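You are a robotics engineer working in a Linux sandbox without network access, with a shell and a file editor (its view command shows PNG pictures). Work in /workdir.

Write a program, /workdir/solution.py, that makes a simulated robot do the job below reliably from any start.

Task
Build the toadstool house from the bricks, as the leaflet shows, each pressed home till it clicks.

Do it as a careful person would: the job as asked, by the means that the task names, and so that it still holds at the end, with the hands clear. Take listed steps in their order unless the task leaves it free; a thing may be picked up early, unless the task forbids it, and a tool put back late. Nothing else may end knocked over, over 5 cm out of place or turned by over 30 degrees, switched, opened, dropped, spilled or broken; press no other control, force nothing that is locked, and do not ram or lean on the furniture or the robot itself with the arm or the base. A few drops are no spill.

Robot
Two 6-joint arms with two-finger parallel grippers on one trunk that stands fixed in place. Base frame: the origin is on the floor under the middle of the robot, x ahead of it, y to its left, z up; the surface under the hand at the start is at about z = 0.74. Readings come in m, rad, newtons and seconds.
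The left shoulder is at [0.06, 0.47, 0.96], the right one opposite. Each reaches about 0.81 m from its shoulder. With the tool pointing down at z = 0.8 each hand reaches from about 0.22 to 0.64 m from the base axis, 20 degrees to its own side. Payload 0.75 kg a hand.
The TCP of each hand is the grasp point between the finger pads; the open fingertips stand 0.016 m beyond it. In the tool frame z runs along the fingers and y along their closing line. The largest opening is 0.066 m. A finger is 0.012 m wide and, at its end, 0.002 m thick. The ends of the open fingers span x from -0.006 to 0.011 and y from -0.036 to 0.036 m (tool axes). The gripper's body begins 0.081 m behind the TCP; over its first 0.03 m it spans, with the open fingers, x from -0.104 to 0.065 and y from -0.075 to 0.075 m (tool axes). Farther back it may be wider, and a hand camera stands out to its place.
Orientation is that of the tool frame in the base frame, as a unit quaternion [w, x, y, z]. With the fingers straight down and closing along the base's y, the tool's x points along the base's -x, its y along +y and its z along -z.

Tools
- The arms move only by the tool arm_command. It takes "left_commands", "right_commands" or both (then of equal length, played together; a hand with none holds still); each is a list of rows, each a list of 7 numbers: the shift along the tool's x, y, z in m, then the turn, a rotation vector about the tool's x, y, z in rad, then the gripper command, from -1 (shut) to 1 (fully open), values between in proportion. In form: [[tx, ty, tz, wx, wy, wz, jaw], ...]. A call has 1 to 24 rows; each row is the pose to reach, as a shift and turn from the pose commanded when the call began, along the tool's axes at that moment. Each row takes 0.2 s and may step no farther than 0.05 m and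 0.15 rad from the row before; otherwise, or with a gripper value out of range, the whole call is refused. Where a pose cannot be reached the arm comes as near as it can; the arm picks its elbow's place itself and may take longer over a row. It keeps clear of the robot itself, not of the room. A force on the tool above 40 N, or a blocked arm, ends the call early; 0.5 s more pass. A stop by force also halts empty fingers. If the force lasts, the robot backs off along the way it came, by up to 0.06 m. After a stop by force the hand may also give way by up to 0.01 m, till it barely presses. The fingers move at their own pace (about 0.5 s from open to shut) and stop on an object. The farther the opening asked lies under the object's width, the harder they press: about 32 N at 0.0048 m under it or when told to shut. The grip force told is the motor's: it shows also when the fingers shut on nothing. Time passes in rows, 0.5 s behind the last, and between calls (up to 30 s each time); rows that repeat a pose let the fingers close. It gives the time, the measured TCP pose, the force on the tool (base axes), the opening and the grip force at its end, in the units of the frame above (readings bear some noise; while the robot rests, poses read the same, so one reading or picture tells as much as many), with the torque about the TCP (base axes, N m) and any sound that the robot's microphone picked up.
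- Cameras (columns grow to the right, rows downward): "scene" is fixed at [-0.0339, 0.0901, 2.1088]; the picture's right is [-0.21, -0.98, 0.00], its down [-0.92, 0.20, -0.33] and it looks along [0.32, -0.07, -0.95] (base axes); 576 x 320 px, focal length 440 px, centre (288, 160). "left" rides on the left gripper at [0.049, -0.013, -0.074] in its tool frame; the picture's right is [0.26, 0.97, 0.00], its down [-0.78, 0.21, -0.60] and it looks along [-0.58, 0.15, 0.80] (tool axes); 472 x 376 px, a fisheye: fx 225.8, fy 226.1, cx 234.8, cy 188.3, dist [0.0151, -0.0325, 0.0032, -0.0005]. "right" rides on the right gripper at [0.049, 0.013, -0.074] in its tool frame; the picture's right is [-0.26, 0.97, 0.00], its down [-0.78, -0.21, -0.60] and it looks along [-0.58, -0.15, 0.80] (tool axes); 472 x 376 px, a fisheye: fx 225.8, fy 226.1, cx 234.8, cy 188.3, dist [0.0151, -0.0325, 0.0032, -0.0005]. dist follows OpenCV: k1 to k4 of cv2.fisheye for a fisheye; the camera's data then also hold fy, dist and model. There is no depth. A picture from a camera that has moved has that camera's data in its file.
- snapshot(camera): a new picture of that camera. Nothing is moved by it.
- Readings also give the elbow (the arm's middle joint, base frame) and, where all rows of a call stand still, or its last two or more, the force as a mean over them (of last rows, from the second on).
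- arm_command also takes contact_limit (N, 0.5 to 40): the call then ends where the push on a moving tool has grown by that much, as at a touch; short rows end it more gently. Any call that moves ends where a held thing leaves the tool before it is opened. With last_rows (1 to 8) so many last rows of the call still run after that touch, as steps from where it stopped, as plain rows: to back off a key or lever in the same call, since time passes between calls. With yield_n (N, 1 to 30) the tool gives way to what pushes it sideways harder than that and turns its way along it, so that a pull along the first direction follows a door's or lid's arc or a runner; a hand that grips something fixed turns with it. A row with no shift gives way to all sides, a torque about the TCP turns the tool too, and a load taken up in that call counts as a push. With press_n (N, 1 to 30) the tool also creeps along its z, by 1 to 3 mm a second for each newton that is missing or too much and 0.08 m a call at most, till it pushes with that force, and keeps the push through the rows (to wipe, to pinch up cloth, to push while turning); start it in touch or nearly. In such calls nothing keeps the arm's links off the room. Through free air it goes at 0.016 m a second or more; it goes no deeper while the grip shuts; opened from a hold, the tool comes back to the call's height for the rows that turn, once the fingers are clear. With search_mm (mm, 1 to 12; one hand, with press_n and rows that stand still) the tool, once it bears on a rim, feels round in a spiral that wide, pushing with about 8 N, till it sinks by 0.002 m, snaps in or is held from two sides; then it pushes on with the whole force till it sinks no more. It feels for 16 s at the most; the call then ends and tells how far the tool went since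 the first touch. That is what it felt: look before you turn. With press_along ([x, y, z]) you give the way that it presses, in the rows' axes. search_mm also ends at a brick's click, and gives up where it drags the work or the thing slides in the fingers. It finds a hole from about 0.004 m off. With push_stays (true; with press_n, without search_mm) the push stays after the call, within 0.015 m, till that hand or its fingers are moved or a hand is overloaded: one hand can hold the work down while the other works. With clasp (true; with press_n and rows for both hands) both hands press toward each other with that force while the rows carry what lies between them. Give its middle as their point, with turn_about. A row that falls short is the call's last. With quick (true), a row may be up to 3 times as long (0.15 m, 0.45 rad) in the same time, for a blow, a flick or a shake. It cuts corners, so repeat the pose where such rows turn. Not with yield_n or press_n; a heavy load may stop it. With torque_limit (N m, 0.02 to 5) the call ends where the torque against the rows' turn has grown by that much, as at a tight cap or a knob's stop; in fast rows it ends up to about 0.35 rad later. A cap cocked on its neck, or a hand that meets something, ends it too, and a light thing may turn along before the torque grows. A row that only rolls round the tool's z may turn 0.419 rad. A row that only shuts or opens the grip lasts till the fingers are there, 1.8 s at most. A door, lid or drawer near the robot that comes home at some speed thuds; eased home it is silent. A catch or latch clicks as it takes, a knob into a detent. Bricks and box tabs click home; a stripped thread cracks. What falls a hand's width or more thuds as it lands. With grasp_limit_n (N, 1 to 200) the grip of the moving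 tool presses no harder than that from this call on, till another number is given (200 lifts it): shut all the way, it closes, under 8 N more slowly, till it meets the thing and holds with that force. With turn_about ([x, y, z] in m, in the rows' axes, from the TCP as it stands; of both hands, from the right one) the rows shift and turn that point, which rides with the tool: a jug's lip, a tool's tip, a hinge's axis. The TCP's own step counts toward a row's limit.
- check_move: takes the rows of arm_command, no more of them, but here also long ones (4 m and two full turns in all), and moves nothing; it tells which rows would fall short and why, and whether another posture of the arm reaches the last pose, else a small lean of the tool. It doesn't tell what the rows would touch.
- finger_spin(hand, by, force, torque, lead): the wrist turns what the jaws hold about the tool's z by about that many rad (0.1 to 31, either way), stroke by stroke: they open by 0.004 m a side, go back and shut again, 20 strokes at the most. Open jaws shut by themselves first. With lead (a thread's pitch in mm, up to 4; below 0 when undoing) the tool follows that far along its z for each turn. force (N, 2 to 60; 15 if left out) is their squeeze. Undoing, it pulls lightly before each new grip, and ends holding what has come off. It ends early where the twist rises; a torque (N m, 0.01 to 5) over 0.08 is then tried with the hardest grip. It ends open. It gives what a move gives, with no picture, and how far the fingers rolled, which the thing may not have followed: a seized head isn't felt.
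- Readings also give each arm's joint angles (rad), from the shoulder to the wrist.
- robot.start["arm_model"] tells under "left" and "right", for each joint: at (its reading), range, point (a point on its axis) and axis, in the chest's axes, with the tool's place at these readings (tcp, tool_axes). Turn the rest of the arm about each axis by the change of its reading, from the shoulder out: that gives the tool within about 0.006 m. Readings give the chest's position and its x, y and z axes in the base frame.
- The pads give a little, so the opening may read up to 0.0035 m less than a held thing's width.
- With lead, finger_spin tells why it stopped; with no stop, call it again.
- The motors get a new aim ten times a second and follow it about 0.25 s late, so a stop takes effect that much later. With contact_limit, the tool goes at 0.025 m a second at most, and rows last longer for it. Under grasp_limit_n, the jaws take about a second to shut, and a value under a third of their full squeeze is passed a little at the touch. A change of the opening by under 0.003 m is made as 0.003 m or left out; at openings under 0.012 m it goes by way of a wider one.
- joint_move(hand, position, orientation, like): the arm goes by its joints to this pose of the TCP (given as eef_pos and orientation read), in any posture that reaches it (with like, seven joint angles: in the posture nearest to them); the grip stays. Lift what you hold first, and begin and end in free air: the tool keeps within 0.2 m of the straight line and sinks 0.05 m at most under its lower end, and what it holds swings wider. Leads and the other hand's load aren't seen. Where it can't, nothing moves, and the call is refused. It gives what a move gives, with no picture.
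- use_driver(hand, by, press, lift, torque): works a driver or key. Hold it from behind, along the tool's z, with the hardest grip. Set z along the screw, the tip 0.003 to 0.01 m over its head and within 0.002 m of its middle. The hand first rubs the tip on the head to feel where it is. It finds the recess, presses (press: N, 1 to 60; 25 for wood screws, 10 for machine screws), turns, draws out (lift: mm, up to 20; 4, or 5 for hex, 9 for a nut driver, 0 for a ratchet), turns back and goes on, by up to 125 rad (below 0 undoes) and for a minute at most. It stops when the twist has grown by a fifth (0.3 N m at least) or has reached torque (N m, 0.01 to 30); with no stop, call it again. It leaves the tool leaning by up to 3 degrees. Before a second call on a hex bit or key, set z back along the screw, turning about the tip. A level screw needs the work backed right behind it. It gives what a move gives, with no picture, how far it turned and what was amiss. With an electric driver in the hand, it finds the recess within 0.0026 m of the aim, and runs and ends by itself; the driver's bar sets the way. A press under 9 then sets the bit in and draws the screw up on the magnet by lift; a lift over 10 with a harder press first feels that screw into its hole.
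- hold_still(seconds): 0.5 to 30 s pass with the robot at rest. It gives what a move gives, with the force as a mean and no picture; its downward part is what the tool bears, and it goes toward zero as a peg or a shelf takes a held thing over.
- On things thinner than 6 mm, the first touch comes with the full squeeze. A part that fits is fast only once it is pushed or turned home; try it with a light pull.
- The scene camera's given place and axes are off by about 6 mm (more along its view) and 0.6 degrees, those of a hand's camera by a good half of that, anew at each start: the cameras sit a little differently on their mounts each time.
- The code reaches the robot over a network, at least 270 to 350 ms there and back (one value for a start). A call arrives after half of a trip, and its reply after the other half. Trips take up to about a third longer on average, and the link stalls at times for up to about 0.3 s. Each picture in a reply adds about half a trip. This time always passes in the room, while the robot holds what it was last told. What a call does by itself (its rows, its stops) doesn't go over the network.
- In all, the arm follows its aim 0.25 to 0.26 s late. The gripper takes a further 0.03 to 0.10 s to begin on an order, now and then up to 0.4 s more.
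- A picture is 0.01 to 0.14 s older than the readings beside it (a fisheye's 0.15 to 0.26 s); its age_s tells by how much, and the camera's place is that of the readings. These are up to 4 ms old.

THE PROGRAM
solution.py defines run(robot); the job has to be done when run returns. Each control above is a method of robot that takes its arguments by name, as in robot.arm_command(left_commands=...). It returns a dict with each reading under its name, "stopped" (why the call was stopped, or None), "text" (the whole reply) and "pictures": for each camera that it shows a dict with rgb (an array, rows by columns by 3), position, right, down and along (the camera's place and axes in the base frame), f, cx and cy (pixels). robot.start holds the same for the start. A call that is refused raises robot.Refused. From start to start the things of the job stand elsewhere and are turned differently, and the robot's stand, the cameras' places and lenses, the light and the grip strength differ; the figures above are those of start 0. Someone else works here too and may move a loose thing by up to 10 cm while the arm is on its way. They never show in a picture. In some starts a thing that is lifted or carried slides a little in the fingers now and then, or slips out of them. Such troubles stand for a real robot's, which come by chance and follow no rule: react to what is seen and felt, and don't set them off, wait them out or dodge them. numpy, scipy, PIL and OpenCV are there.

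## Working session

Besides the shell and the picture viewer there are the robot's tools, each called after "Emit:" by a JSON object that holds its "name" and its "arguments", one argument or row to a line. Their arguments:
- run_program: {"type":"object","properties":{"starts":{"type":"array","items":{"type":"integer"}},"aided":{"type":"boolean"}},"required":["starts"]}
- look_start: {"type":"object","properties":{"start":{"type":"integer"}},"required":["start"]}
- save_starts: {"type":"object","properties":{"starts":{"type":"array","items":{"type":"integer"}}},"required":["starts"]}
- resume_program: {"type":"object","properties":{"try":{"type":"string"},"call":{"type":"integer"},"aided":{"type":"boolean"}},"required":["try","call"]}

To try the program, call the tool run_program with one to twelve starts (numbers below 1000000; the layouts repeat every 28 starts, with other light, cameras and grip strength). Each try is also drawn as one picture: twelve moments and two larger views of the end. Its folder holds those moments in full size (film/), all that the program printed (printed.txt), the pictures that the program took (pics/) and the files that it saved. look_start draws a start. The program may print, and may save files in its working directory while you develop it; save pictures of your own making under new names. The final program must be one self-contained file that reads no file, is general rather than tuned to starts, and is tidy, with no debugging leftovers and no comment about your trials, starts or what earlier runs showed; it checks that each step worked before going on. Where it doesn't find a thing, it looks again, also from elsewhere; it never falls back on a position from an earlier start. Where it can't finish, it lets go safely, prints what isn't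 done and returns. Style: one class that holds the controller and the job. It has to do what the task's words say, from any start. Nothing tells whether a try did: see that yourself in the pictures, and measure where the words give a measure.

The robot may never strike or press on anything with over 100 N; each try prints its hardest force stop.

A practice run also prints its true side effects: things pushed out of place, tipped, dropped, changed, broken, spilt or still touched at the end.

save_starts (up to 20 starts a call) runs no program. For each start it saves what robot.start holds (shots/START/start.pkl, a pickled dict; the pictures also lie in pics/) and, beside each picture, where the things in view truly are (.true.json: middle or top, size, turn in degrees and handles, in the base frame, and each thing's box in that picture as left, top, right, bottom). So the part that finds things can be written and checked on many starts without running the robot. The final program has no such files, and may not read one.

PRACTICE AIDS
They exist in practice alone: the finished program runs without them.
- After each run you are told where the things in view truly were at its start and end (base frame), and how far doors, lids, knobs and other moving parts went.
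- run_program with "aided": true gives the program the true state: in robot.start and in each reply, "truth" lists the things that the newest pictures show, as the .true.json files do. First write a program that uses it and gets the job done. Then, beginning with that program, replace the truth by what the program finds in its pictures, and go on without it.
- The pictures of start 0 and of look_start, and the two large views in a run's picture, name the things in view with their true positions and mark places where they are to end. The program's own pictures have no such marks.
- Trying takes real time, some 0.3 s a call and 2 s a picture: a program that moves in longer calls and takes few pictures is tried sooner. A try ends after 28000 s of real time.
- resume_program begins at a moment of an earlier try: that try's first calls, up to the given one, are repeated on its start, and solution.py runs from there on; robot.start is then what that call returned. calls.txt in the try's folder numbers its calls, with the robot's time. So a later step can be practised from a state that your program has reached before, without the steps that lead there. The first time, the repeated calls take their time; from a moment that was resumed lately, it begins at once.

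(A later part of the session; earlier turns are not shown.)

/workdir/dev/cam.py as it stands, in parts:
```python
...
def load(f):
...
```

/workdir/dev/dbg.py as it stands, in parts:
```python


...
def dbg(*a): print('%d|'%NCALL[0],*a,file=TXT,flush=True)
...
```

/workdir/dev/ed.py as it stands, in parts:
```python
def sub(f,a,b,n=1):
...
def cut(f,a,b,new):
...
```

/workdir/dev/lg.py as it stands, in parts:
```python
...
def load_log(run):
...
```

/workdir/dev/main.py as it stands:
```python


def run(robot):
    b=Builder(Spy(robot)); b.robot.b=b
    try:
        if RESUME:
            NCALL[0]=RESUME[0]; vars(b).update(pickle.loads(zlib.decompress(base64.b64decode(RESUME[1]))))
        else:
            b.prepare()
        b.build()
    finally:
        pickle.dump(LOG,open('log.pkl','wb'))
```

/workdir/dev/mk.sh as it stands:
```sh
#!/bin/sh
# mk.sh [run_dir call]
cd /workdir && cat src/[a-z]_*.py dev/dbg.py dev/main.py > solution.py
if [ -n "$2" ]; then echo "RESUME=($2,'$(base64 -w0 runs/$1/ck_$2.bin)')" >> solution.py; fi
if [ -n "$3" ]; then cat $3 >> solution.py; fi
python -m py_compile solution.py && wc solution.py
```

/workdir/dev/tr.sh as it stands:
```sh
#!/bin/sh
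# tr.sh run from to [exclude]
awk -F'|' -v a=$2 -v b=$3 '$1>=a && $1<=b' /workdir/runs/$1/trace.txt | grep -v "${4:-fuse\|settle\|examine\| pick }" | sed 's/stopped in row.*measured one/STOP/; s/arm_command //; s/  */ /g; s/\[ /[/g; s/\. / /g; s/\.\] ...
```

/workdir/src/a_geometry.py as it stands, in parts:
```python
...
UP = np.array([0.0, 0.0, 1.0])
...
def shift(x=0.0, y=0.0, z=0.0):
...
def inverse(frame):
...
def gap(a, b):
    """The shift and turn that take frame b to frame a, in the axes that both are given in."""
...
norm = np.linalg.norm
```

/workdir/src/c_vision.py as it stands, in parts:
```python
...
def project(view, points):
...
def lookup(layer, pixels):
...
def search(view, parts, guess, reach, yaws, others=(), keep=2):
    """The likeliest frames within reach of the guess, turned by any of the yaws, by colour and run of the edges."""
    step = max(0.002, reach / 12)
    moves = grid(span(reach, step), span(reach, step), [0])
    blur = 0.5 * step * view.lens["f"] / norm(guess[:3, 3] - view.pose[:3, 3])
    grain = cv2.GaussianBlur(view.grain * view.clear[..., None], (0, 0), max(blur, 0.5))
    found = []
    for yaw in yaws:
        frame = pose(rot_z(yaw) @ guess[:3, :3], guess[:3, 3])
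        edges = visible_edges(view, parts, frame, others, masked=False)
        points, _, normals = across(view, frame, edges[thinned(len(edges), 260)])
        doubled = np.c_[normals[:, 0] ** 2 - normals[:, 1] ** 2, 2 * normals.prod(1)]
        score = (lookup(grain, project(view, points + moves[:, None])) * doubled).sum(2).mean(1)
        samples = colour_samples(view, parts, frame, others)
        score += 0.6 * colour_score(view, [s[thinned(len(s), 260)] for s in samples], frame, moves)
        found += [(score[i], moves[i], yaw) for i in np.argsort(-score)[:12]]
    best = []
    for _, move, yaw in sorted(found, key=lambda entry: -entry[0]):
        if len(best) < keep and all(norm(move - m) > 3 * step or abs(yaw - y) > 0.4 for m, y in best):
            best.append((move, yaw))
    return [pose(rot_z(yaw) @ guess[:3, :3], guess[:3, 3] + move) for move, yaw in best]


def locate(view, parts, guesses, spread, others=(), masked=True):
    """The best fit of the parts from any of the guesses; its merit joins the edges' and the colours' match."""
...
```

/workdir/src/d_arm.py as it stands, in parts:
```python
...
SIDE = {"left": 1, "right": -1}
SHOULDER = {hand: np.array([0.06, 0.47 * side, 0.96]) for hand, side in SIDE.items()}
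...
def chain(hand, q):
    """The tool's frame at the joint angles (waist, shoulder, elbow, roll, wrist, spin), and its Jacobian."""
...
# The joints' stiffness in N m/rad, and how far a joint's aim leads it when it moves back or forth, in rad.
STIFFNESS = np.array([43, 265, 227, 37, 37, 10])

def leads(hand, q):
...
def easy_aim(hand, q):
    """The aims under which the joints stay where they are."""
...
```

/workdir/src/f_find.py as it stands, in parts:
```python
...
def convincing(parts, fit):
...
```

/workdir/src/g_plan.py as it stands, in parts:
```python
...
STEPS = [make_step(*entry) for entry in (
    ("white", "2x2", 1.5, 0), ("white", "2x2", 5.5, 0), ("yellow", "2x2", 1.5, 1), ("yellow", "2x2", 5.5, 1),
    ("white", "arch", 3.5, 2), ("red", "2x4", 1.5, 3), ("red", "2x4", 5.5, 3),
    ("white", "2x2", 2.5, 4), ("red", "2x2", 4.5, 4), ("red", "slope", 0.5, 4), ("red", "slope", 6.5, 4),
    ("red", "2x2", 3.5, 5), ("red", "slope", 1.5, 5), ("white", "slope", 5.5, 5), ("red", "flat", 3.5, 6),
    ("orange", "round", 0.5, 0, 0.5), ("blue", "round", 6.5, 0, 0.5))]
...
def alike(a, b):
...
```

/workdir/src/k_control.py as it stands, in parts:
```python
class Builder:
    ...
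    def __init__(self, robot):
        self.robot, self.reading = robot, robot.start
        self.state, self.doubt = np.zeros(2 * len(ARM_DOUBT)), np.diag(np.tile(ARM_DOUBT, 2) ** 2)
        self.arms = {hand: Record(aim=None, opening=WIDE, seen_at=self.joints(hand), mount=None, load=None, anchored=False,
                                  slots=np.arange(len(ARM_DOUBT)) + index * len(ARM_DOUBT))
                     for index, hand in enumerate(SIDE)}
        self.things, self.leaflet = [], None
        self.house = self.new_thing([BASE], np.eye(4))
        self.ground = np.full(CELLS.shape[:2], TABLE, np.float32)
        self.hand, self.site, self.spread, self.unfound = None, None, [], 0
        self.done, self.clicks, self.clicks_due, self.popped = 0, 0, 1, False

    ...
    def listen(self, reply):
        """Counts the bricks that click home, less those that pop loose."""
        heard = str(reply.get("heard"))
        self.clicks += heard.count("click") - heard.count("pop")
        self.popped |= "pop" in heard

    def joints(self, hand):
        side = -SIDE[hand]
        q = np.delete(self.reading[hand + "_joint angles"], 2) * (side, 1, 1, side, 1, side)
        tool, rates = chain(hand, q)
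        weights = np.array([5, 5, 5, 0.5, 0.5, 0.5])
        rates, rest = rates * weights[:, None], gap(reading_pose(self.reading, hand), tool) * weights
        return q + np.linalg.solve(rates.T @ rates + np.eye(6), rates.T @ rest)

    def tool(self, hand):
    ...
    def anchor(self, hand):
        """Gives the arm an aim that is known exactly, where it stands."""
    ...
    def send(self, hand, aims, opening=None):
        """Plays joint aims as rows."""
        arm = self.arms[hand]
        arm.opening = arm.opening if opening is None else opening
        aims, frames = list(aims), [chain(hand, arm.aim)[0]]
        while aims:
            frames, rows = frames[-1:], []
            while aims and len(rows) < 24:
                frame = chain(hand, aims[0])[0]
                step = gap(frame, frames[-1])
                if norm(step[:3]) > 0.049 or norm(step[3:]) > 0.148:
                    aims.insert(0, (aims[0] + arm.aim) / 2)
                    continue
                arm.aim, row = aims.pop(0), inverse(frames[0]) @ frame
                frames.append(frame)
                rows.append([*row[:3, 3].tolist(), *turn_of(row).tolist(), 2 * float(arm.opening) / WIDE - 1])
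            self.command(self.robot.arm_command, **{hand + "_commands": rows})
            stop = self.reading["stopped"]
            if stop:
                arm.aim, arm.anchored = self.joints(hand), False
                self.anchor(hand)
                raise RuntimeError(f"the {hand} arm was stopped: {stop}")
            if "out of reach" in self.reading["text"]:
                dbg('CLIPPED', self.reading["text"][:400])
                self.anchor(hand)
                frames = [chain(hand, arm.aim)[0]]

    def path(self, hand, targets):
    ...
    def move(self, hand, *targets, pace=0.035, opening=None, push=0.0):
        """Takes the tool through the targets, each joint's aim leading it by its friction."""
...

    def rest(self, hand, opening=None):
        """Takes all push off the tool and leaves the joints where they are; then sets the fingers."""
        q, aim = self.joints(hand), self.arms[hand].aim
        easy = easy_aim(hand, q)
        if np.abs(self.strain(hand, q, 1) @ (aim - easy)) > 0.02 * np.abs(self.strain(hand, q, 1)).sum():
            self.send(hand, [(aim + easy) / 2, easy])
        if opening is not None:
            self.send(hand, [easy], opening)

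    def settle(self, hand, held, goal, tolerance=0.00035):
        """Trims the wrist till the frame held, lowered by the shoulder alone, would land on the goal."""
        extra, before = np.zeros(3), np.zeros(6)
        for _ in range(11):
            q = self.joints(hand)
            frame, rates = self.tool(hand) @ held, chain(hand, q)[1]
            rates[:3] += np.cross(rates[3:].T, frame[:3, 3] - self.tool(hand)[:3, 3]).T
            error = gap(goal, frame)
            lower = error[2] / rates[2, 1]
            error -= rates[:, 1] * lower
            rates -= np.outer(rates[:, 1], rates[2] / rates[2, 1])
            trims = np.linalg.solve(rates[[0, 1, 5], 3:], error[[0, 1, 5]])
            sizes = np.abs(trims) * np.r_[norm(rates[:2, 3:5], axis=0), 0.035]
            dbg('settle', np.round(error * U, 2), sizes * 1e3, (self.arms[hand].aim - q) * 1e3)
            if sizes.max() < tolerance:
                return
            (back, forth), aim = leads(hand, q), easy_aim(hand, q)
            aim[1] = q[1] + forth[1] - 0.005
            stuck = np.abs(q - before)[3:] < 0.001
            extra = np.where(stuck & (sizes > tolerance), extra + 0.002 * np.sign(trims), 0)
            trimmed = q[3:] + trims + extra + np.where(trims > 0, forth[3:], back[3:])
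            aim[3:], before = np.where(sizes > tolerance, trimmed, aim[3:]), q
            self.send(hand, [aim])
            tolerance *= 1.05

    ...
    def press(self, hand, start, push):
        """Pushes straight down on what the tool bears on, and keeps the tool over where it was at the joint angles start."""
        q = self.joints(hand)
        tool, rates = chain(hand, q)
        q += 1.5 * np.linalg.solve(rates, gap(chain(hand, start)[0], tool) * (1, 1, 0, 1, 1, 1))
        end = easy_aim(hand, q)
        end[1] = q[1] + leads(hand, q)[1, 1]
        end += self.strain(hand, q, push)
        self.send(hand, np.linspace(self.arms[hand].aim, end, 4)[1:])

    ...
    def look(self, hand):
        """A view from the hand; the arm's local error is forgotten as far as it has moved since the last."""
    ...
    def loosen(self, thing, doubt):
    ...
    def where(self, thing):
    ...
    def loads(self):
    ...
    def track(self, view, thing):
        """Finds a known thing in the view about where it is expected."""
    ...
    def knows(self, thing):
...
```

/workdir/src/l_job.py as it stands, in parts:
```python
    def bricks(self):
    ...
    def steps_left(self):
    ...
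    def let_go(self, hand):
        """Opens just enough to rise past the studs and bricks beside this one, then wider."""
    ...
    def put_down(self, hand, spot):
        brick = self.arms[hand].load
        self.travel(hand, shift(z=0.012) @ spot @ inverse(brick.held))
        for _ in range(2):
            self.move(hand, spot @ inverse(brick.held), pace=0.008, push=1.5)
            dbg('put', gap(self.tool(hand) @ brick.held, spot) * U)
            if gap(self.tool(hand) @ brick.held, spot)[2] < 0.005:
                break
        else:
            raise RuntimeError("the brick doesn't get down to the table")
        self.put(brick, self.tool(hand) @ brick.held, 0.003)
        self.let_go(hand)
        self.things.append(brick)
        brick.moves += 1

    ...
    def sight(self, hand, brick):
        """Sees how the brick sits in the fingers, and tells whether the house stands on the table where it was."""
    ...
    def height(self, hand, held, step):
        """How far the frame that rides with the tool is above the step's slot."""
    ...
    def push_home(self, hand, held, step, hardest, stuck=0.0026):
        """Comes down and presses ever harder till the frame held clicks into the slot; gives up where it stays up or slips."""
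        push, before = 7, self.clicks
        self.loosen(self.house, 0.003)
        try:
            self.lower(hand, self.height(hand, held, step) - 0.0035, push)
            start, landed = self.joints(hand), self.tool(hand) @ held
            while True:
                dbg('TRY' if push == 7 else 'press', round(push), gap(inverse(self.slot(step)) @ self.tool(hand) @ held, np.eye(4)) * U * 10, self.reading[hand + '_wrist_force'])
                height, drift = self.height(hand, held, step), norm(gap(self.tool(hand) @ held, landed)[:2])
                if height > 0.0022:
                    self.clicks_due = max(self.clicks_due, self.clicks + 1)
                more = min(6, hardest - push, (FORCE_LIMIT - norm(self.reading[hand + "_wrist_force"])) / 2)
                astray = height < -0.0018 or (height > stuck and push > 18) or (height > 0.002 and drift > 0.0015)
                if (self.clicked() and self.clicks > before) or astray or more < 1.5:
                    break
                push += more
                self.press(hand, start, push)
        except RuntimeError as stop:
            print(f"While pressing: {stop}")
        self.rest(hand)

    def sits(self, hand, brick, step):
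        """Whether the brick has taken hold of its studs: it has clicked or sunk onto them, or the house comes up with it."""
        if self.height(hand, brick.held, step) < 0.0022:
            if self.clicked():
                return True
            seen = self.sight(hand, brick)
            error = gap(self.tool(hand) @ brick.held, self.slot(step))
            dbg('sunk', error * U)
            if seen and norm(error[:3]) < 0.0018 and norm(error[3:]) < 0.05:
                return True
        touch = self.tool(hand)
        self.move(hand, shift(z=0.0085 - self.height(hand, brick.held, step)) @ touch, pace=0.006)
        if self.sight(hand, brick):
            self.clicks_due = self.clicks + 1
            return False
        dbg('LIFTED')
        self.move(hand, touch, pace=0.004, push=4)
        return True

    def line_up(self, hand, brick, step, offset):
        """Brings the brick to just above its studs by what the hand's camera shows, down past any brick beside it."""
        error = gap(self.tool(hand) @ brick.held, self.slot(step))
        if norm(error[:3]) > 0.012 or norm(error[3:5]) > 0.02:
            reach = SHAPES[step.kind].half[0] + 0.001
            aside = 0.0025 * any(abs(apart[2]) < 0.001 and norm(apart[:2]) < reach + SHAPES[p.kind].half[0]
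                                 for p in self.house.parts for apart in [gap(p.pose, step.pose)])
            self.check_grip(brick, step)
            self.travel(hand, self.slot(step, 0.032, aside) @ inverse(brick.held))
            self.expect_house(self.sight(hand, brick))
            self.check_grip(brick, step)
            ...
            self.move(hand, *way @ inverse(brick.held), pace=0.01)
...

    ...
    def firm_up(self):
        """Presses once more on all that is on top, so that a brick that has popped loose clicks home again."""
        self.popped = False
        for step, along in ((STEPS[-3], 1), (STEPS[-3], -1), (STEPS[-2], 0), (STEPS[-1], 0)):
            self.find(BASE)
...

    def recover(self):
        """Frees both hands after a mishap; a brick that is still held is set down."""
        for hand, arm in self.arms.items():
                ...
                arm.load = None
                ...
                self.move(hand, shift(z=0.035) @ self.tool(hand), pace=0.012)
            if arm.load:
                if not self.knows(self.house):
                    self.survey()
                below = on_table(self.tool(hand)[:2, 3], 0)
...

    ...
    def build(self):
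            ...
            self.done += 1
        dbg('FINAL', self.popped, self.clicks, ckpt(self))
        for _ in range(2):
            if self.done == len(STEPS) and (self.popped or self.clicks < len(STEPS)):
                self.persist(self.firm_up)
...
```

```bash
cd /workdir; cat > dev/pr.py <<'EOF'
import sys,re
run=sys.argv[1]; hand=sys.argv[2]; sys.argv=['x']
exec(open('/workdir/dev/lg.py').read().split("if __name__")[0])
L=load_log(run)
for l in open(f'/workdir/runs/{run}/trace.txt'):
    m=re.match(r'(\d+)\| (\S+) ?(\S*)',l)
    if not m: continue
    n=int(m[1])
    if m[2] in('VAR','**','STEP','MISHAP','THUMB'): print(l.strip()[:110])
    if m[2] in('TRY','press') and n in L and n-1 in L:
        a,b=L[n-1][hand],L[n][hand]; rad=np.r_[b.p[:2]-SHOULDER[hand][:2],0]; rad/=norm(rad); tan=np.cross(UP,rad)
        print(n,m[3],'drtz',np.array([rad,tan,UP])@(b.p-a.p)*1e3,'dq',(b.q-a.q)*1e3,'lead',(b.aim-b.q)*1e3,'F',np.array([rad,tan,UP])@b.F)
EOF
python dev/pr.py 028_start22 left | sed 's/  */ /g; s/\[ /[/g'
```

```text
541| VAR 100000.0 0
547| THUMB red flat [2.1 2.1 10.6] 0.79 0.0201
548 7 drtz [-0.5 -0. -4.5] dq [-0.1 8.7 0.4 0.2 -1. 0.2] lead [-0. 2.5 -4.6 0.1 1. -0.9] F [-2.2 0.4 7.4]
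549 13 drtz [0.4 0.1 -0.2] dq [0.2 1.2 -1.1 0. -0.4 0. ] lead [-0.3 18.2 -3.1 3.6 1.7 -0.7] F [-0.8 0.1 15.7]
550 19 drtz [0.5 -0.3 -0.4] dq [-1.4 4.4 -6.4 2.8 5.2 -3.7] lead [1.2 26.2 2.3 1.8 -1.1 3.3] F [-9.2 0.4 16.7]
551 25 drtz [0. 0. -0.1] dq [-1.3 1.6 -2.6 3.6 3.2 -1.3] lead [1.1 40.2 -1.6 3.6 4.4 1.9] F [-8.6 -1.6 19.9]
552 31 drtz [0.5 -0.1 -0.2] dq [-3.2 6.6 -11. 7.5 11. -4. ] lead [3. 46.3 6.9 0.3 -3.5 2.9] F [-12. -1.3 22.1]
553 36 drtz [0.7 -0.2 0. ] dq [-3.1 3. -5.1 6.8 2.4 -4.5] lead [2.9 60. 1. 2.1 7.2 -0.1] F [-11.3 -1.5 25.4]
554 40 drtz [0.5 -0.1 -0.2] dq [-1.2 5.5 -9.2 3.1 9.4 -2.1] lead [1. 64.2 5.1 6.7 4.5 -4.3] F [-13.6 -2.6 27.5]
557| VAR 700 0
562| THUMB red flat [2.1 2.1 10.6] 0.79 0.0201
563 7 drtz [0.1 0.1 -4.7] dq [0.1 8.3 1.7 0. -4.7 0.1] lead [-0.2 2. -5.9 0.2 4.7 -0.8] F [0.2 -1. 9.1]
564 13 drtz [0.1 0.1 -0.2] dq [0.1 1.4 -1.9 0.1 2. -0. ] lead [-0.2 18. 3. 3.5 -1.1 -0.7] F [-8. -0.6 13.5]
565 19 drtz [0.1 -0. -0.1] dq [-0.5 1.3 -1.6 1.4 0.6 -0.2] lead [0.3 29.3 5.2 3.4 0.9 -0.5] F [-3.7 0.2 20. ]
566 25 drtz [-0.1 -0.1 -0.1] dq [-0.4 0.5 -1. 0.5 2.5 -0.1] lead [0.2 41.3 7. 5.5 1. -1.7] F [-4. -0.7 23. ]
567 31 drtz [0.1 -0. -0.1] dq [-1. 0.8 -1.2 2.9 0.5 -3.6] lead [0.9 52.3 9.6 5.3 1.5 0.8] F [-4.9 -0.7 28.6]
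568 34 drtz [-0. -0.1 0.4] dq [-0.3 0.1 -0.9 0.1 1.4 2.1] lead [0.1 59.5 10.8 8.3 1.8 -2.4] F [-9.3 -1.5 27.3]
569 38 drtz [0.1 -0.1 -0.1] dq [-3. 0.4 -0.6 7.2 0.1 -5.1] lead [2.9 65.8 11.9 2.8 3. 0.8] F [-6.5 -1.9 32.3]
572| VAR 400 0
577| THUMB red flat [2.1 2.1 10.6] 0.79 0.0201
578 7 drtz [-0.7 -0.1 -4.9] dq [-0.2 9.3 0.9 0.1 -1.5 0. ] lead [0. 1.9 -5.2 0.2 1.5 -0.7] F [-4.7 0.2 5.8]
579 13 drtz [0.2 0.1 -0.2] dq [0.1 1.7 -2.3 0. 1.7 0. ] lead [-0.2 17.7 7.4 3.8 -1.1 -0.7] F [1.4 -0.8 17.3]
580 19 drtz [-0.2 -0.1 -0.1] dq [-0.6 0. 0.3 1.6 0.4 -0. ] lead [0.5 30.6 9. 3.6 1.8 -0.7] F [-3.8 -1. 16.9]
581 25 drtz [0.4 0.1 -0.2] dq [-1.3 1.6 -2.5 3.6 1.4 -1. ] lead [1.1 40.3 16.1 3. -0.3 -1.4] F [-2.8 -0.8 25.6]
582 30 drtz [-0.3 -0.4 0.1] dq [-2.6 -0.2 -0.2 5. 1.9 -0.3] lead [2.4 51.6 17.5 2.2 1.3 -4.3] F [-7.7 -1.6 24.7]
583 35 drtz [0. 0. -0.1] dq [-1.4 0.9 -1. 3.4 0.5 -2.1] lead [1.2 60. 21.9 6.3 0.4 -9. ] F [-2.4 -1.3 32.6]
584 37 drtz [0. 0. -0.1] dq [-0.6 0.1 0. 1.9 -0.1 -1.8] lead [0.5 63.9 22.1 7.9 1.6 -10. ] F [5.8 -0.7 38.4]
587| VAR 400 -0.004
602| THUMB red flat [2.1 2.1 10.6] 0.79 0.0201
603| ** arm_command stopped in row 12 (left hand): the force on the tool passed its limit at 65 N (the reading
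606| VAR 700 0
612| THUMB red flat [2.1 2.1 10.6] 0.79 0.0201
613 7 drtz [-0.6 0.2 -6. ] dq [0.3 10.3 2.7 0. -4.1 0.1] lead [-0.4 2.8 -7. 0.2 4.1 -0.8] F [-4.4 0.1 4.7]
614 13 drtz [0.3 -0. -0.2] dq [-1.7 2. -3. 4.7 1.9 -3. ] lead [1.6 17.7 4.1 -1.1 -1.5 2.3] F [-2.9 -0.4 13.8]
615 19 drtz [0. 0. -0.2] dq [-1.1 1.5 -2. 2.4 1.9 0.2] lead [0.9 29.6 5.6 2.1 0.7 -1.1] F [-7.6 -0.5 16. ]
616 25 drtz [0.1 -0.1 -0.1] dq [-1.9 0.3 -0.4 4.8 0.5 -2.3] lead [1.8 42.3 6.5 1.5 2.5 -1.9] F [-6. -0.5 22.2]
617 31 drtz [-0.1 -0.1 0. ] dq [-0.6 1.3 -2. 1.5 2.4 -0.2] lead [0.4 52.8 10.5 5.8 0.4 -5.7] F [-8.4 -0.8 25.6]
618 36 drtz [0.1 -0.1 -0.3] dq [-3.9 0.7 -0.5 10.2 -0.9 -8.6] lead [3.8 62. 10.8 -2.3 3.4 1.4] F [-5.5 -1.8 30.1]
619 38 drtz [0.1 -0.2 0. ] dq [-1.9 4.8 -8.6 4.1 10.6 -3.1] lead [1.8 63. 20. 2.6 -6.6 -1.5] F [-13. -1.8 28.5]
620 40 drtz [0.1 0.1 -0.1] dq [-1.2 1. -1.2 3.3 1.4 -0.4] lead [1. 70.3 13.3 4.2 0.9 -5.2] F [-10.9 -1.2 31.4]
623| VAR 400 0
628| THUMB red flat [2.1 2.1 10.6] 0.79 0.0201
629 7 drtz [-0.7 -0.2 -6.1] dq [-0.7 12.4 -0.4 1. 0.2 -0.1] lead [0.5 1.4 -3.9 -0.7 -0.2 -0.6] F [-3.4 -0.2 6.3]
630 13 drtz [0.2 0.1 -0.2] dq [0.1 0.6 -0.7 0.4 -0.1 -0. ] lead [-0.2 19.1 5.8 3.3 0.5 -0.7] F [-1.3 -0.7 14.8]
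631 19 drtz [0.1 -0.1 -0.1] dq [-0.7 0.5 -0.3 1.1 -0. 0.4] lead [0.5 30.8 9.8 3.3 1.7 -0.9] F [2.9 -0. 22.4]
632 25 drtz [-0.2 -0.1 -0.1] dq [-0.8 -0. 0.3 2.3 0.3 -1.9] lead [0.7 42.7 13.5 4.4 2. -1. ] F [-4.4 -0.4 22.6]
633 31 drtz [0.1 0.3 -0.1] dq [-1. 0. 0.1 4.1 -1. -0.4] lead [0.8 54.2 18. 3.7 2.3 -1.8] F [0.4 -1.8 29.4]
634 34 drtz [-0.1 -0.1 -0.1] dq [-1.9 0.1 0.1 4.6 0.2 -0.9] lead [1.8 60.4 20.4 1.4 2.2 -3.1] F [-3.4 -1.9 30.3]
635| ** arm_command stopped in row 3 (left hand): the force on the tool passed its limit at 40 N (the readings
638| VAR 300 0
645| THUMB red flat [2.1 2.1 10.6] 0.79 0.0201
646 7 drtz [-0.8 0.1 -6.5] dq [0.1 12.4 0.8 0.1 -1.4 0.1] lead [-0.2 1.4 -5. 0.2 1.4 -0.8] F [-2.6 -0.3 5.9]
647 13 drtz [0.2 0.2 -0.3] dq [-0.7 0.6 -0.3 2.6 -0.6 -0.3] lead [0.6 19.2 8.6 1.4 1.1 -0.4] F [8.3 -0. 19.2]
648 19 drtz [-0.2 -0.2 -0.1] dq [-1.9 -0.3 0.9 4.5 -1.2 -3. ] lead [1.8 31.5 13.1 0.2 3. 0.8] F [-4.8 -0.8 19.4]
649 25 drtz [0.2 0.1 0.1] dq [-0.5 -0.5 0.6 1.6 -0.8 0.4] lead [0.3 43.2 19.3 5. 2.6 -3. ] F [4.6 -0.6 29. ]
650 28 drtz [-0.1 -0.1 -0.1] dq [-1.7 -0.7 1.2 4.1 -1.4 -0.2] lead [1.5 49.7 21.9 2.7 3.6 -4.2] F [9. -0.7 33.7]
```

```bash
cd /workdir; W=170 dev/tr.sh 028_start22 584 606 xxx; python dev/lg.py 028_start22 left 586 605 | sed 's/  */ /g; s/\[ /[/g'
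```

```text
584| press 37 [0.5 4.2 -2.6 -8.4 4.4 -5.3] [4.0, -4.3, 38.4]
585| thumbed False 34.808023832990976
587| VAR 400 -0.004
589| fuse green base [0.4 0.4 -1 0.4 0.2 0.2] chi 3.8 match 0.56 col 0.89 n 1577
591| settle [-5.1 6.6 0 0.9 -0 0.3] [2.1 8 0.3] [-0.3 80.7 15.1 13 7.2 -13.5]
592| settle [-5.8 6.2 0 0.2 -0.8 0.7] [1.4 8.4 0.5] [-1 44.5 0.5 9.4 16.7 -7.5]
593| settle [-7.5 7.4 0 -0.6 -1.7 1.1] [1.3 10.3 0.8] [-0.4 44.9 1.8 7.4 16.5 -8.7]
594| settle [-8.2 7.5 0 -1.7 -3.3 0.3] [0.9 11 0.3] [-1.3 41.9 4.2 10.1 10.8 -13.2]
595| settle [-9.7 8.4 0 -2.9 -5 0.6] [0.7 12.7 0.5] [-1.2 49.1 -2.8 7.1 17.3 -7.9]
596| settle [-10.5 9.4 0 -4.1 -7.5 0.9] [1 14 0.7] [-4 49.6 -3.4 10.8 15.6 -9.6]
597| settle [-14.9 10.4 0 -5.6 -10.1 1.2] [0.8 18 1.1] [-6.8 53.6 -3 12.7 19.6 -11.8]
598| settle [-19.7 12.3 0 -7.5 -13.9 0.2] [2.2 23 0.5] [-6.8 59.9 -3.4 9.8 23.7 -19.5]
599| settle [-23.2 14.9 0 -9.9 -19.1 0.8] [2.1 27.3 1.1] [-8.9 66 -10.3 11.2 31.6 -14.4]
600| settle [-29 16.7 0 -12.9 -26.6 0.1] [4.1 33.1 0.9] [-15 69.6 -10.4 17.8 27.3 -25.5]
601| settle [-38.5 20.4 0 -17.3 -36.8 1.3] [6.8 43 2.3] [-18.5 74.6 -14.2 17.6 30.5 -21.9]
602| THUMB red flat [2.1 2.1 10.6] 0.79 0.0201
603| ** STOP None
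604| thumbed False -15.785633145694034
606| VAR 700 0
586 [442.4 144.3 937. ] dq [0. 0. 0. 0. 0. 0.] aim-q [1.3 57. 9.4 9.5 13.4 -12.2] [3.8 -2.9 -0.9] 0.0198
587 [443.4 143.9 960.5] dq [0.9 -18.7 -48.2 0.2 56.8 -0.3] aim-q [-0.5 56.8 5.4 10.8 12.2 -11.6] [-3.6 2.4 -4.1] 0.0659
588 [442.4 143.9 973.4] dq [-2.2 -25.3 -0.9 3.1 4.5 -1.2] aim-q [-2.2 82.1 21.8 7.7 7.8 -10.4] [0.7 0.2 2.1] 0.0659
590 [444.9 143.1 958.7] dq [1.4 13.8 27.6 0.2 -45.3 -3.8] aim-q [1.9 85.9 16.2 7.7 6.4 -9.2] [1.6 -1.2 4. ] 0.0205
591 [445.5 142.2 943.9] dq [1.2 17.6 21.3 -5.3 -33.5 4.1] aim-q [-0.3 80.7 15.1 13. 7.2 -13.5] [-2.4 1.6 0.6] 0.0205
592 [443.7 144.5 972.4] dq [0.9 -54.7 -4.8 1.4 21. 6.8] aim-q [-1. 44.5 0.5 9.4 16.7 -7.5] [1.8 -2.4 -3.6] 0.0205
593 [440.2 147.4 1001.1] dq [0.3 -55. -6.1 -0. 22.7 8. ] aim-q [-0.4 44.9 1.8 7.4 16.5 -8.7] [2.4 -1.8 -2.3] 0.0205
594 [433.8 152.7 1028.2] dq [1.2 -51.9 -8.5 -1.3 37.1 -14. ] aim-q [-1.3 41.9 4.2 10.1 10.8 -13.2] [3.1 -3.3 -3. ] 0.0205
595 [425.1 159.6 1055.7] dq [1. -58.9 -1.4 -2.1 33.4 7.2] aim-q [-1.2 49.1 -2.8 7.1 17.3 -7.9] [2.9 -2.2 -3. ] 0.0205
596 [413.9 168.2 1081.9] dq [3.9 -59.2 -0.8 -10.5 41.9 8.9] aim-q [-4. 49.6 -3.4 10.8 15.6 -9.6] [1. -1.9 -3.9] 0.0205
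597 [401.9 179.6 1108.8] dq [6.6 -62.9 -1.3 -7.2 42.6 11.1] aim-q [-6.8 53.6 -3. 12.7 19.6 -11.8] [4.3 -4.2 1.4] 0.0205
598 [385.5 193.7 1136.1] dq [6.6 -68.8 -0.9 -9.6 54.7 -14.3] aim-q [-6.8 59.9 -3.4 9.8 23.7 -19.5] [4.9 -5.3 1.8] 0.0205
599 [363.6 209.6 1161.3] dq [8.8 -74.5 6. -21.4 66.1 13.7] aim-q [-8.9 66. -10.3 11.2 31.6 -14.4] [5.7 -5. 5.1] 0.0205
600 [337. 229.7 1184.5] dq [14.9 -77.6 6.2 -27.7 85.5 -9. ] aim-q [-15. 69.6 -10.4 17.8 27.3 -25.5] [6.1 -4.6 6.4] 0.0205
601 [304.9 252.8 1204.9] dq [18.4 -82. 10. -36.3 102.8 21.2] aim-q [-18.5 74.6 -14.2 17.6 30.5 -21.9] [5.8 -4.6 6. ] 0.0205
602 [264.9 280.9 1221.9] dq [28.3 -81.1 8.4 -49.4 145.2 -31.9] aim-q [-28.4 74.5 -12.6 18. 23.4 -38. ] [4.4 -3.9 5.5] 0.0205
603 [348.7 223.6 864.6] dq [2.3 1040.7 -52.6 -12.7 21. 19.9] aim-q [-2.4 154.4 48.3 13. -21. -20.6] [6.1 -3.4 3.7] 0.0205
604 [348.7 223.6 864.5] dq [0.1 0.1 0. -0.1 -0.3 0.1] aim-q [-0.1 -0.1 -0. 0.1 0.3 -0.1] [1.2 -0.5 2.2] 0.0205
605 [437.1 150.4 899.6] dq [-94.7 -230.4 51.2 187.5 -639.1 -38.5] aim-q [-2.6 -46.4 -1.9 2.6 -8.6 -2.7] [4.8 -4.1 -2.2] 0.0205
```

```bash
cd /workdir; sed -n 583,587p runs/028_start22/calls.txt; cat > solution.py <<'EOF'
def run(robot):
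    print(robot.start['text'][:900]); print({k:v for k,v in robot.start.items() if k not in ('pictures','text','arm_model') and not k.startswith(('right','chest'))})
EOF
```

```text
583 1074.0 s arm_command
584 1075.5 s arm_command
585 1077.3 s arm_command
586 1079.0 s arm_command
587 1080.4 s arm_command
```

Emit:
{"name": "resume_program", "arguments": {
  "try": "028_start22",
  "call": 585
}}

```text
start 22: the program ran to its end; ended at 1077 s after 0 calls; force stops 0; side effects: none; picture: runs/029_start22/film.png
truly, at the start (base frame, m): green base plate middle [0.518, 0.038, 0.745], turned -31.0 degrees; white two-by-two brick middle [0.375, 0.091, 0.752], turned -82.0 degrees; white two-by-two brick middle [0.602, -0.076, 0.752], turned 110.0 degrees; yellow two-by-two brick middle [0.411, -0.19, 0.752], turned -106.0 degrees; yellow two-by-two brick middle [0.373, 0.199, 0.752], turned 55.0 degrees; white two-by-six arch brick middle [0.412, -0.398, 0.752], turned -122.0 degrees; red two-by-four brick middle [0.481, -0.128, 0.752], turned -33.0 degrees; red two-by-four brick middle [0.499, 0.185, 0.752], turned 168.0 degrees; white two-by-two brick middle [0.305, -0.113, 0.752], turned -85.0 degrees; red two-by-two brick middle [0.454, 0.277, 0.752], turned 64.0 degrees; red two-by-two sloped brick middle [0.316, 0.103, 0.752], turned -180.0 degrees; red two-by-two sloped brick middle [0.502, -0.214, 0.752], turned 51.0 degrees; red two-by-two brick middle [0.295, 0.172, 0.752], turned 175.0 degrees; red two-by-two sloped brick middle [0.525, -0.318, 0.752], turned 160.0 degrees; white two-by-two sloped brick middle [0.645, 0.334, 0.752], turned 149.0 degrees; red two-by-four building plate middle [0.357, 0.314, 0.745], turned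 -20.0 degrees
truly, at the end (base frame, m): green base plate middle [0.435, 0.171, 0.745], turned 23.0 degrees; white two-by-two brick middle [0.471, 0.168, 0.758], turned -67.0 degrees; white two-by-two brick middle [0.457, 0.162, 0.835], turned -157.0 degrees; yellow two-by-two brick middle [0.412, 0.144, 0.777], turned 113.0 degrees; yellow two-by-two brick middle [0.471, 0.168, 0.777], turned 113.0 degrees; white two-by-six arch brick middle [0.442, 0.156, 0.796], turned -157.0 degrees; red two-by-four brick middle [0.412, 0.143, 0.816], turned 23.0 degrees; red two-by-four brick middle [0.471, 0.168, 0.816], turned -157.0 degrees; white two-by-two brick middle [0.412, 0.144, 0.758], turned 113.0 degrees; red two-by-two brick middle [0.427, 0.15, 0.835], turned -67.0 degrees; red two-by-two sloped brick middle [0.486, 0.174, 0.835], turned 23.0 degrees; red two-by-two sloped brick middle [0.397, 0.137, 0.835], turned -157.0 degrees; red two-by-two brick middle [0.442, 0.156, 0.854], turned 113.0 degrees; red two-by-two sloped brick middle [0.471, 0.168, 0.854], turned 23.0 degrees; white two-by-two sloped brick middle [0.412, 0.143, 0.854], turned -157.0 degrees; red two-by-four building plate middle [0.442, 0.155, 0.867], turned -157.0 degrees
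time_s: 1077.3
left_eef_pos: [0.4424, 0.1435, 0.9247]
left_orientation: [0.046, 0.836, 0.547, -0.01]
left_wrist_force: [2.2, -0.5, -3.8]
left_moment: [0.14, 0.09, 0.03]
left_gripper_width: 0.0198
left_finger_force: 0.0
left_joint angles: [0.688, 0.496, 0.0, 1.316, 0.049, 1.248, -1.311]
left_elbow: [0.2111, 0.3459, 1.1949]
right_eef_pos: [0.2963, -0.4712, 1.0015]
right_orientation: [-0.002, 0.05, 0.999, 0.009]
right_wrist_force: [-0.2, 0.9, -0.2]
right_moment: [0.01, 0.0, 0.0]
right_gripper_width: 0.0655
right_finger_force: 0.1
right_joint angles: [-0.019, -0.382, 0.0, 2.152, 0.017, 1.377, 0.075]
right_elbow: [0.0029, -0.469, 1.261]
left joints allow a turn about the tool's z of: [1.745, -4.363]
chest position: [0.0001, 0.0001, 0.96]
chest axes: [[1.0, 0.0, 0.0], [0.0, 1.0, 0.0], [0.0, 0.0, 1.0]]
{'stopped': None, 'time_s': 1077.3, 'left_eef_pos': [0.4424, 0.1435, 0.9247], 'left_orientation': [0.046, 0.836, 0.547, -0.01], 'left_wrist_force': [2.2, -0.5, -3.8], 'left_moment': [0.14, 0.09, 0.03], 'left_gripper_width': 0.0198, 'left_finger_force': 0.0, 'left_joint angles': [0.688, 0.496, 0.0, 1.316, 0.049, 1.248, -1.311], 'left_elbow': [0.2111, 0.3459, 1.1949], "left joints allow a turn about the tool's z of": [1.745, -4.363]}
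```

```bash
cd /workdir; cat > /tmp/ld.py <<'EOF'
import sys,re
sys.argv=['x']
exec(open('/workdir/dev/lg.py').read().split("if __name__")[0])
R=[];N=[]
for run in sorted(glob.glob('/workdir/runs/027*')+glob.glob('/workdir/runs/016*')+glob.glob('/workdir/runs/028*')):
    r=run.split('/')[-1]; L=load_log(r); calls={int(l.split()[0]):l.split()[-1] for l in open(run+'/calls.txt')}; last={}
    for n in sorted(L):
        for h in SIDE:
            x=L[n][h]
            if x.aim is None or calls.get(n)!='arm_command' or (h in last and np.allclose(last[h],x.aim)): continue
            last[h]=x.aim; b,f=leads(h,x.q); d=x.aim-x.q; ex=d-np.clip(d,b,f)
            J=chain(h,x.q)[1]
            R.append(np.r_[ex*1e3,norm(x.F),norm(J[:3]@ex)*1e3,x.F[2]]); N.append((r,n))
R=np.array(R); m=R[:,6]<13
print(m.sum(),np.percentile(R[m,7],[50,90,99,99.8,99.95]))
for i in np.argsort(-R[:,7]*m)[:45]:
    if not N[i][0].startswith('028') or N[i][1]<588: print(N[i],R[i])
EOF
python /tmp/ld.py; for f in runs/01[67]*/trace.txt runs/027*/trace.txt; do grep -A9 " sunk " $f | grep " sunk \|LIFTED\|THUMB\|TRY\|MISHAP\|click\| seat" | cut -c1-60 | tr '\n' ';' | sed 's/  */ /g; s/[0-9]*| sunk/\n sunk/g; s/[0-9]*| //g; s/arm_command None//g' | grep sunk | cut -c1-150 | sed "s/^/${f:5:11}/"; done
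```

```text
8810 [ 1.1  5.5 14.4 47.8 53.9]
('016_start21', 252) [ 0.  80.1 27.  -1.6  0.   0.1  3.1 55.8  2.4]
('016_start0', 370) [-1.9 85.6 14.6 -5.   6.6  0.   9.5 54.7  4.4]
('016_start21', 232) [ 0.  75.2 29.2 -0.2  2.7  0.   3.9 54.3  3.5]
('016_start26', 365) [ 0.  77.  29.1 -1.2  5.7  0.   4.1 54.   0.5]
('016_start12', 584) [ 6.  78.5 30.2 17.8  2.4  5.7  9.  53.9  5.6]
('016_start3', 772) [-0.5 76.6 26.6 -6.1 12.4  0.   3.4 52.9 -1. ]
('016_start18', 585) [ -0.9  83.2  20.  -12.7   0.7   0.    8.7  52.3   6. ]
('016_start11', 253) [ -7.5  74.   30.9 -13.5   3.5  -4.5   4.2  51.9   4.1]
('016_start21', 406) [ 0.  75.4 19.6  3.8  6.7  0.   8.9 51.6  3.7]
('016_start21', 753) [ 0.  74.2 21.1  5.2  6.   0.   2.8 50.6 -0.3]
('027_start15', 673) [-0.8 78.8 20.7  4.7 13.2 -0.6  1.8 49.8  1.6]
('016_start18', 570) [-1.4 75.5 24.3 -9.   0.   0.   5.4 49.6  1.6]
('016_start21', 811) [ 0.  71.7 22.5 -0.1  1.2  0.  10.4 48.5 -2.7]
('016_start7', 457) [ 0.  65.1 33.  -6.5 -4.2  0.   7.1 48.1 -1. ]
('016_start2', 486) [ 0.  70.5 21.3 -1.7 11.2  0.   5.4 47.9 -0.3]
('027_start15', 756) [-1.6 69.9 25.7  4.9 10.1  0.   1.8 46.7  1.7]
('027_start10', 705) [  2.5  86.2   7.4   3.2 -23.5   0.    2.   46.6   1.4]
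('016_start11', 315) [ -6.4  68.6  19.  -13.3  10.   -5.9   6.   45.5   0.1]
('016_start2', 137) [ 0.  67.5 16.2  5.1 12.5  0.   3.9 44.4  3.6]
('016_start3', 758) [ 0.  65.6 21.7 -9.  13.1  0.   3.4 44.3  3.2]
('027_start10', 708) [  0.2  85.9   4.4   4.6 -39.6   0.    3.1  44.3   2.5]
('016_start3', 381) [ 0.  64.7 24.2 -9.8 10.7  0.   2.2 43.8  2. ]
('027_start10', 720) [  0.   83.3   7.1   0.  -42.9   3.    3.9  43.7   3.5]
('027_start10', 711) [  0.   84.6   4.7   0.  -40.9   4.7   5.5  43.6   4.3]
('027_start10', 458) [ 0.  66.1 27.4 -1.4  6.3  0.   3.5 43.6  2.2]
('027_start10', 714) [  0.   80.7  11.3  -0.4 -46.6   2.6   5.2  43.5   4.9]
('027_start10', 717) [  0.   82.2   9.   -0.4 -47.7   0.7   4.3  43.5   3.9]
('016_start2', 614) [ 0.  67.9 17.6  4.6 11.   0.4  0.8 42.6  0.6]
('027_start10', 472) [ 0.  63.1 25.1 -2.7  8.8  0.   2.7 41.6  2.2]
('016_start11', 640) [ -7.5  59.3  21.6 -18.7   7.5  -5.6   2.   39.5   1.9]
('028_start22', 586) [ 0.  62.   5.9  8.5 11.6 -8.6  4.9 33.8 -0.9]
('028_start22', 587) [ 0.  61.8  1.9  9.8 10.4 -8.   6.  32.2 -4.1]
('027_start16', 292) [-12.2  66.6   8.7 -14.4  -6.1   1.5   2.7  28.5   2.5]
('016_start26', 379) [ 0.  48.2  1.3 -3.9 11.2  0.  11.8 28.2 10.8]
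016_start18 sunk [-3.2 -7.5 33.4 -0.2 2.2 4.6];TRY 7 [-4.8 -3.1 25.5 7.8 3.6 5.3] [-10.6, -9.0, 8.6;**  click;
016_start18 sunk [ 4.9 12.1 25.5 0.2 -3.4 3.6];seat [ 0. 0. 0.1 -0. 0. -0. ] match 0.26 col 0.9;THUMB white slope [-5. 0. 23.4] 0.0 0.0135;TRY 7 [-5.7 11. 32.5 -
016_start21 sunk [-6. 22. 31.2 6.8 5.2 -3.3];
016_start21 sunk [-8.1 8.2 29.8 3.4 6.5 0.4];seat [ 0. -0. 3.4 0. 0. -0. ] match 0.32 col 1.0;THUMB yellow 2x2 [-5. 0. 23.4] 0.0 0.0135;
016_start21 sunk [-20.8 -12.9 36.2 0.3 1.7 -11.8];TRY 7 [-1.7 -0.2 19.6 0.8 -4.1 1.8] [-8.2, 5.9, 9.0];**  click;
016_start21 sunk [ 0.2 -0.6 15.6 -5.4 3.3 2.8];seat [ 0. 0. -0.1 -0. 0. 0. ] match 0.88 col 1.0;THUMB red 2x4 [11. 0. 23.4] 0.0 0.0135;TRY 7 [-8.2 -3. 0.7 -0.1 3
016_start26 sunk [3.9 1.6 2.7 3. 2.3 2.3];seat [ 0. 0. 0.5 -0. 0. 0. ] match 0.77 col 1.0;THUMB yellow 2x2 [11. 0. 23.4] 0.0 0.0135;TRY 7 [ 0.9 3.9 14.1 -0.8 0.2
016_start26 sunk [ 3.3 15.4 37.5 7.1 3.2 1.3];
027_start10 sunk [-1.5 1.5 3.7 -0.1 -0.4 -0.4];
027_start10 sunk [-0.3 0. 2.6 0.4 0.6 0.2];TRY 7 [ 4.3 11.9 15.3 -5.4 -9. 1.8] [2.4, -1.5, 12.6];
027_start10 sunk [-0.5 0. 1.8 0.7 1. 0.2];MISHAP the brick has shifted in the fingers ;MISHAP the left arm was stopped: stopped in row 6 (left;MISHAP the left ar
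027_start15 sunk [ 0.1 0.3 0.5 -0.4 0.5 0.3];seat [ 0. -0. 0.5 -0. 0. 0. ] match 0.67 col 1.0;THUMB red 2x4 [ 2.1 -2.1 23.4] -0.79 0.0201;TRY 7 [-6.4 7.6 0.3 3.4
027_start16 sunk [ 0.1 -0.3 2.5 -1.3 1.8 0.1];MISHAP the house isn't where it was ;sed: -e expression #1, char 16: unknown option to 's'
sed: -e expression #1, char 16: unknown option to 's'
sed: -e expression #1, char 16: unknown option to 's'
sed: -e expression #1, char 16: unknown option to 's'
sed: -e expression #1, char 16: unknown option to 's'
sed: -e expression #1, char 16: unknown option to 's'
sed: -e expression #1, char 16: unknown option to 's'
sed: -e expression #1, char 16: unknown option to 's'
sed: -e expression #1, char 16: unknown option to 's'
sed: -e expression #1, char 16: unknown option to 's'
sed: -e expression #1, char 16: unknown option to 's'
sed: -e expression #1, char 16: unknown option to 's'
sed: -e expression #1, char 16: unknown option to 's'
```

```bash
cd /workdir; cat > /tmp/fix4.py <<'EOF'
exec(open('dev/ed.py').read())
sub('d',"STIFFNESS = np.array([43, 265, 227, 37, 37, 10])","STIFFNESS = np.array([43, 265, 360, 37, 37, 10])")
sub('k','''            if "out of reach" in self.reading["text"]:
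                dbg('CLIPPED', self.reading["text"][:400])
                self.anchor(hand)
                frames = [chain(hand, arm.aim)[0]]
''','''            if "out of reach" in self.reading["text"] or self.adrift(hand):
                dbg('CLIPPED', self.reading["text"][:400])
                self.anchor(hand)
                frames = [chain(hand, arm.aim)[0]]

    def adrift(self, hand):
        """Whether the tool rests far from its aim though nothing holds it back: then the robot has another aim."""
        away = gap(chain(hand, self.arms[hand].aim)[0], chain(hand, easy_aim(hand, self.joints(hand)))[0])
        return norm(away[:3]) > 0.025 + 0.001 * norm(self.reading[hand + "_wrist_force"])
''')
cut('k',"    def rest(self, hand, opening=None):","    def settle(",'''    def rest(self, hand, opening=None):
        """Takes all push off the tool and leaves the joints where they are; then sets the fingers."""
        q, strain = self.joints(hand), self.strain(hand, self.joints(hand), 1)
        if abs(strain @ (self.arms[hand].aim - easy_aim(hand, q))) > 0.02 * np.abs(strain).sum():
            self.anchor(hand)
        if opening is not None:
            self.send(hand, [easy_aim(hand, q)], opening)

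''')
sub('k','''            error = gap(goal, frame)
            lower =''','''            error = gap(goal, frame)
            if norm(error[:3]) > 0.02:
                raise RuntimeError("the hand doesn't come over the studs")
            lower =''')
cut('k',"        tool, rates = chain(hand, q)\n        q += 1.5 * np.linalg.solve(rates, gap(chain(hand, start)","        end = easy_aim(hand, q)\n        end[1] = q[1] + leads",
'''        tool, rates = chain(hand, q)
        light, weights = [0, 3, 4, 5], np.array([1, 1, 0, 0.04, 0.04, 0.04])
        drift = gap(chain(hand, start)[0], tool) * weights
        q[light] += 1.5 * np.linalg.lstsq(rates[:, light] * weights[:, None], drift, rcond=None)[0]
''')
sub('k','''"""Pushes straight down on what the tool bears on, and keeps the tool over where it was at the joint angles start."""''',
 '''"""Pushes straight down; the joints with little friction keep the tool where it was at the joint angles start."""''')
sub('l',"if gap(self.tool(hand) @ brick.held, spot)[2] < 0.005:","if gap(self.tool(hand) @ brick.held, spot)[2] < 0.011:")
sub('l','''        push, before = 7, self.clicks
''','''        push, before = 7, self.clicks
        if abs(self.height(hand, held, step)) > 0.02:
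            raise RuntimeError("the hand isn't just over the studs")
''')
cut('l',"            if seen and norm(error[:3]) < 0.0018 and","    def line_up(",'''            if seen and norm(error[:2]) < 0.0015 and error[2] < 0.003 and norm(error[3:]) < 0.05:
                return True
        touch, before = self.tool(hand), (self.state.copy(), self.doubt.copy())
        for _ in range(3):
            self.move(hand, shift(z=0.0085 - self.height(hand, brick.held, step)) @ self.tool(hand), pace=0.006)
            if not self.sight(hand, brick):
                break
            dbg('raised', self.height(hand, brick.held, step) * 1e3)
            if self.height(hand, brick.held, step) > 0.006:
                self.clicks_due = self.clicks + 1
                return False
        dbg('LIFTED')
        self.state, self.doubt = before
        self.loosen(self.house, 0.003)
        self.move(hand, touch, pace=0.004, push=4)
        return True

''')
sub('l','''    def recover(self):
''','''    def set_house_down(self, hand):
        """Where the house hangs from the brick held, sets it back on the table and lets go."""
        step, view, tool = self.steps_left()[0], self.look(hand), self.tool(hand)
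        if alike(step, self.arms[hand].load.parts[0]) and not self.track(view, self.house):
            guesses = [tool @ self.arms[hand].load.held @ shift(z=-up) @ inverse(step.pose) for up in (0, 0.003)]
            fit = locate(view, self.house.parts, guesses, [0.003] * 3 + [0.05] * 3, self.loads())
            dbg('HANGS', fit.match, fit.colour, fit.count)
            if convincing(self.house.parts, fit) and fit.match > 0.45:
                self.move(hand, self.where(self.house) @ inverse(fit.pose) @ tool, pace=0.008, push=3)
                self.loosen(self.house, 0.005)
                self.house.parts, self.things = self.house.parts + [step], [self.house] + self.bricks()
                self.let_go(hand)

    def recover(self):
''')
sub('l','''            if arm.load:
                if not self.knows(self.house):
''','''            if arm.load and self.steps_left() and norm(gap(self.tool(hand), self.where(self.house))[:2]) < 0.08:
                self.set_house_down(hand)
            if arm.load:
                if not self.knows(self.house):
''')
sub('l',"if self.done == len(STEPS) and (self.popped or self.clicks < len(STEPS)):","if self.clicks < self.done == len(STEPS):")
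sub('l',"        self.popped = False\n","")
sub('l',"dbg('FINAL', self.popped, self.clicks","dbg('FINAL', self.clicks")
sub('k',"        self.popped |= \"pop\" in heard\n","")
sub('k',"self.done, self.clicks, self.clicks_due, self.popped = 0, 0, 1, False","self.done, self.clicks, self.clicks_due = 0, 0, 1")
sub('c',"        score = (lookup(grain, project(view, points + moves[:, None])) * doubled).sum(2).mean(1)\n",
"        score = (lookup(grain, project(view, points + moves[:, None])) * doubled).sum((1, 2)) / max(len(points), 1)\n")
EOF
python /tmp/fix4.py; python dev/lg.py 027_start16 left 205 212 | sed 's/  */ /g; s/\[ /[/g';  python dev/lg.py 027_start10 left 687 693 | sed 's/  */ /g; s/\[ /[/g'; dev/mk.sh 027_start16 186
```

```text
205 [408.9 50.1 807.2] dq [0. 0. 0. 0. 0. 0.] aim-q [-3.3 64.5 20.3 -8. 10.1 1.8] [4.2 -3.6 30.8] 0.0304
206 [408.9 50.2 807.1] dq [1.5 0.1 0.1 -4. 0.1 2.2] aim-q [-4.8 69.3 23.1 -4.6 9.8 -0.4] [3.6 -2. 33.3] 0.0304
207 [408.5 49.9 806.5] dq [-1.6 0.7 1.2 2.1 -2.1 -0.1] aim-q [1.5 -25.6 -5.5 -1.8 2.1 -0.6] [7.8 -11.1 2.5] 0.0304
209 [407.1 51.3 807.5] dq [0.1 -1.2 -1.2 -1.7 12.4 0.2] aim-q [1.3 -51.4 -15.2 1.5 2.4 -0.7] [-0.7 0.5 -5.2] 0.0304
211 [406.4 53.4 816.6] dq [0.8 -14.8 -3.5 1.7 26. 0.3] aim-q [0.5 -50.1 -20.8 -1.1 9. -0.8] [-1.5 2.8 -5.7] 0.0304
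212 [406. 52.7 831.2] dq [-14.6 -25.1 -1.4 36.9 19.9 -23.7] aim-q [-4.6 -52.6 -14. 4.3 3. -8. ] [2.9 -2.4 -4.5] 0.0304
687 [401. 102.8 879. ] dq [0. 0. 0. 0. 0. 0.] aim-q [0.7 44. 17.4 0.3 13.7 -0.8] [5.4 -6.4 24.4] 0.031
688 [399.1 104.4 871.8] dq [-0.7 9.5 8.3 0.2 -4.7 -0.1] aim-q [1.6 46.2 19.1 0.4 11.6 -0.8] [5.3 -4.5 24.3] 0.031
689 [399. 104.4 871.6] dq [-0.1 0.3 0.2 -0. -0.1 -0. ] aim-q [-0. -23.2 -4.4 0.3 0.1 -0.7] [-1.4 1.5 -1.2] 0.0307
691 [398.3 105.2 873.5] dq [-0.1 -0.5 -5.8 0.4 14.8 -1.7] aim-q [0.1 -47.8 -14.3 -0.1 2.4 1.1] [-0.4 1.2 -6.1] 0.0307
693 [397.9 104.2 871.4] dq [-1.2 4.3 -0.3 -1.5 -3.3 -0.1] aim-q [1. 4.1 -3.9 1.8 3.3 -0.6] [2.4 -1.5 12.6] 0.0307
  1808  11654 270071 solution.py
```

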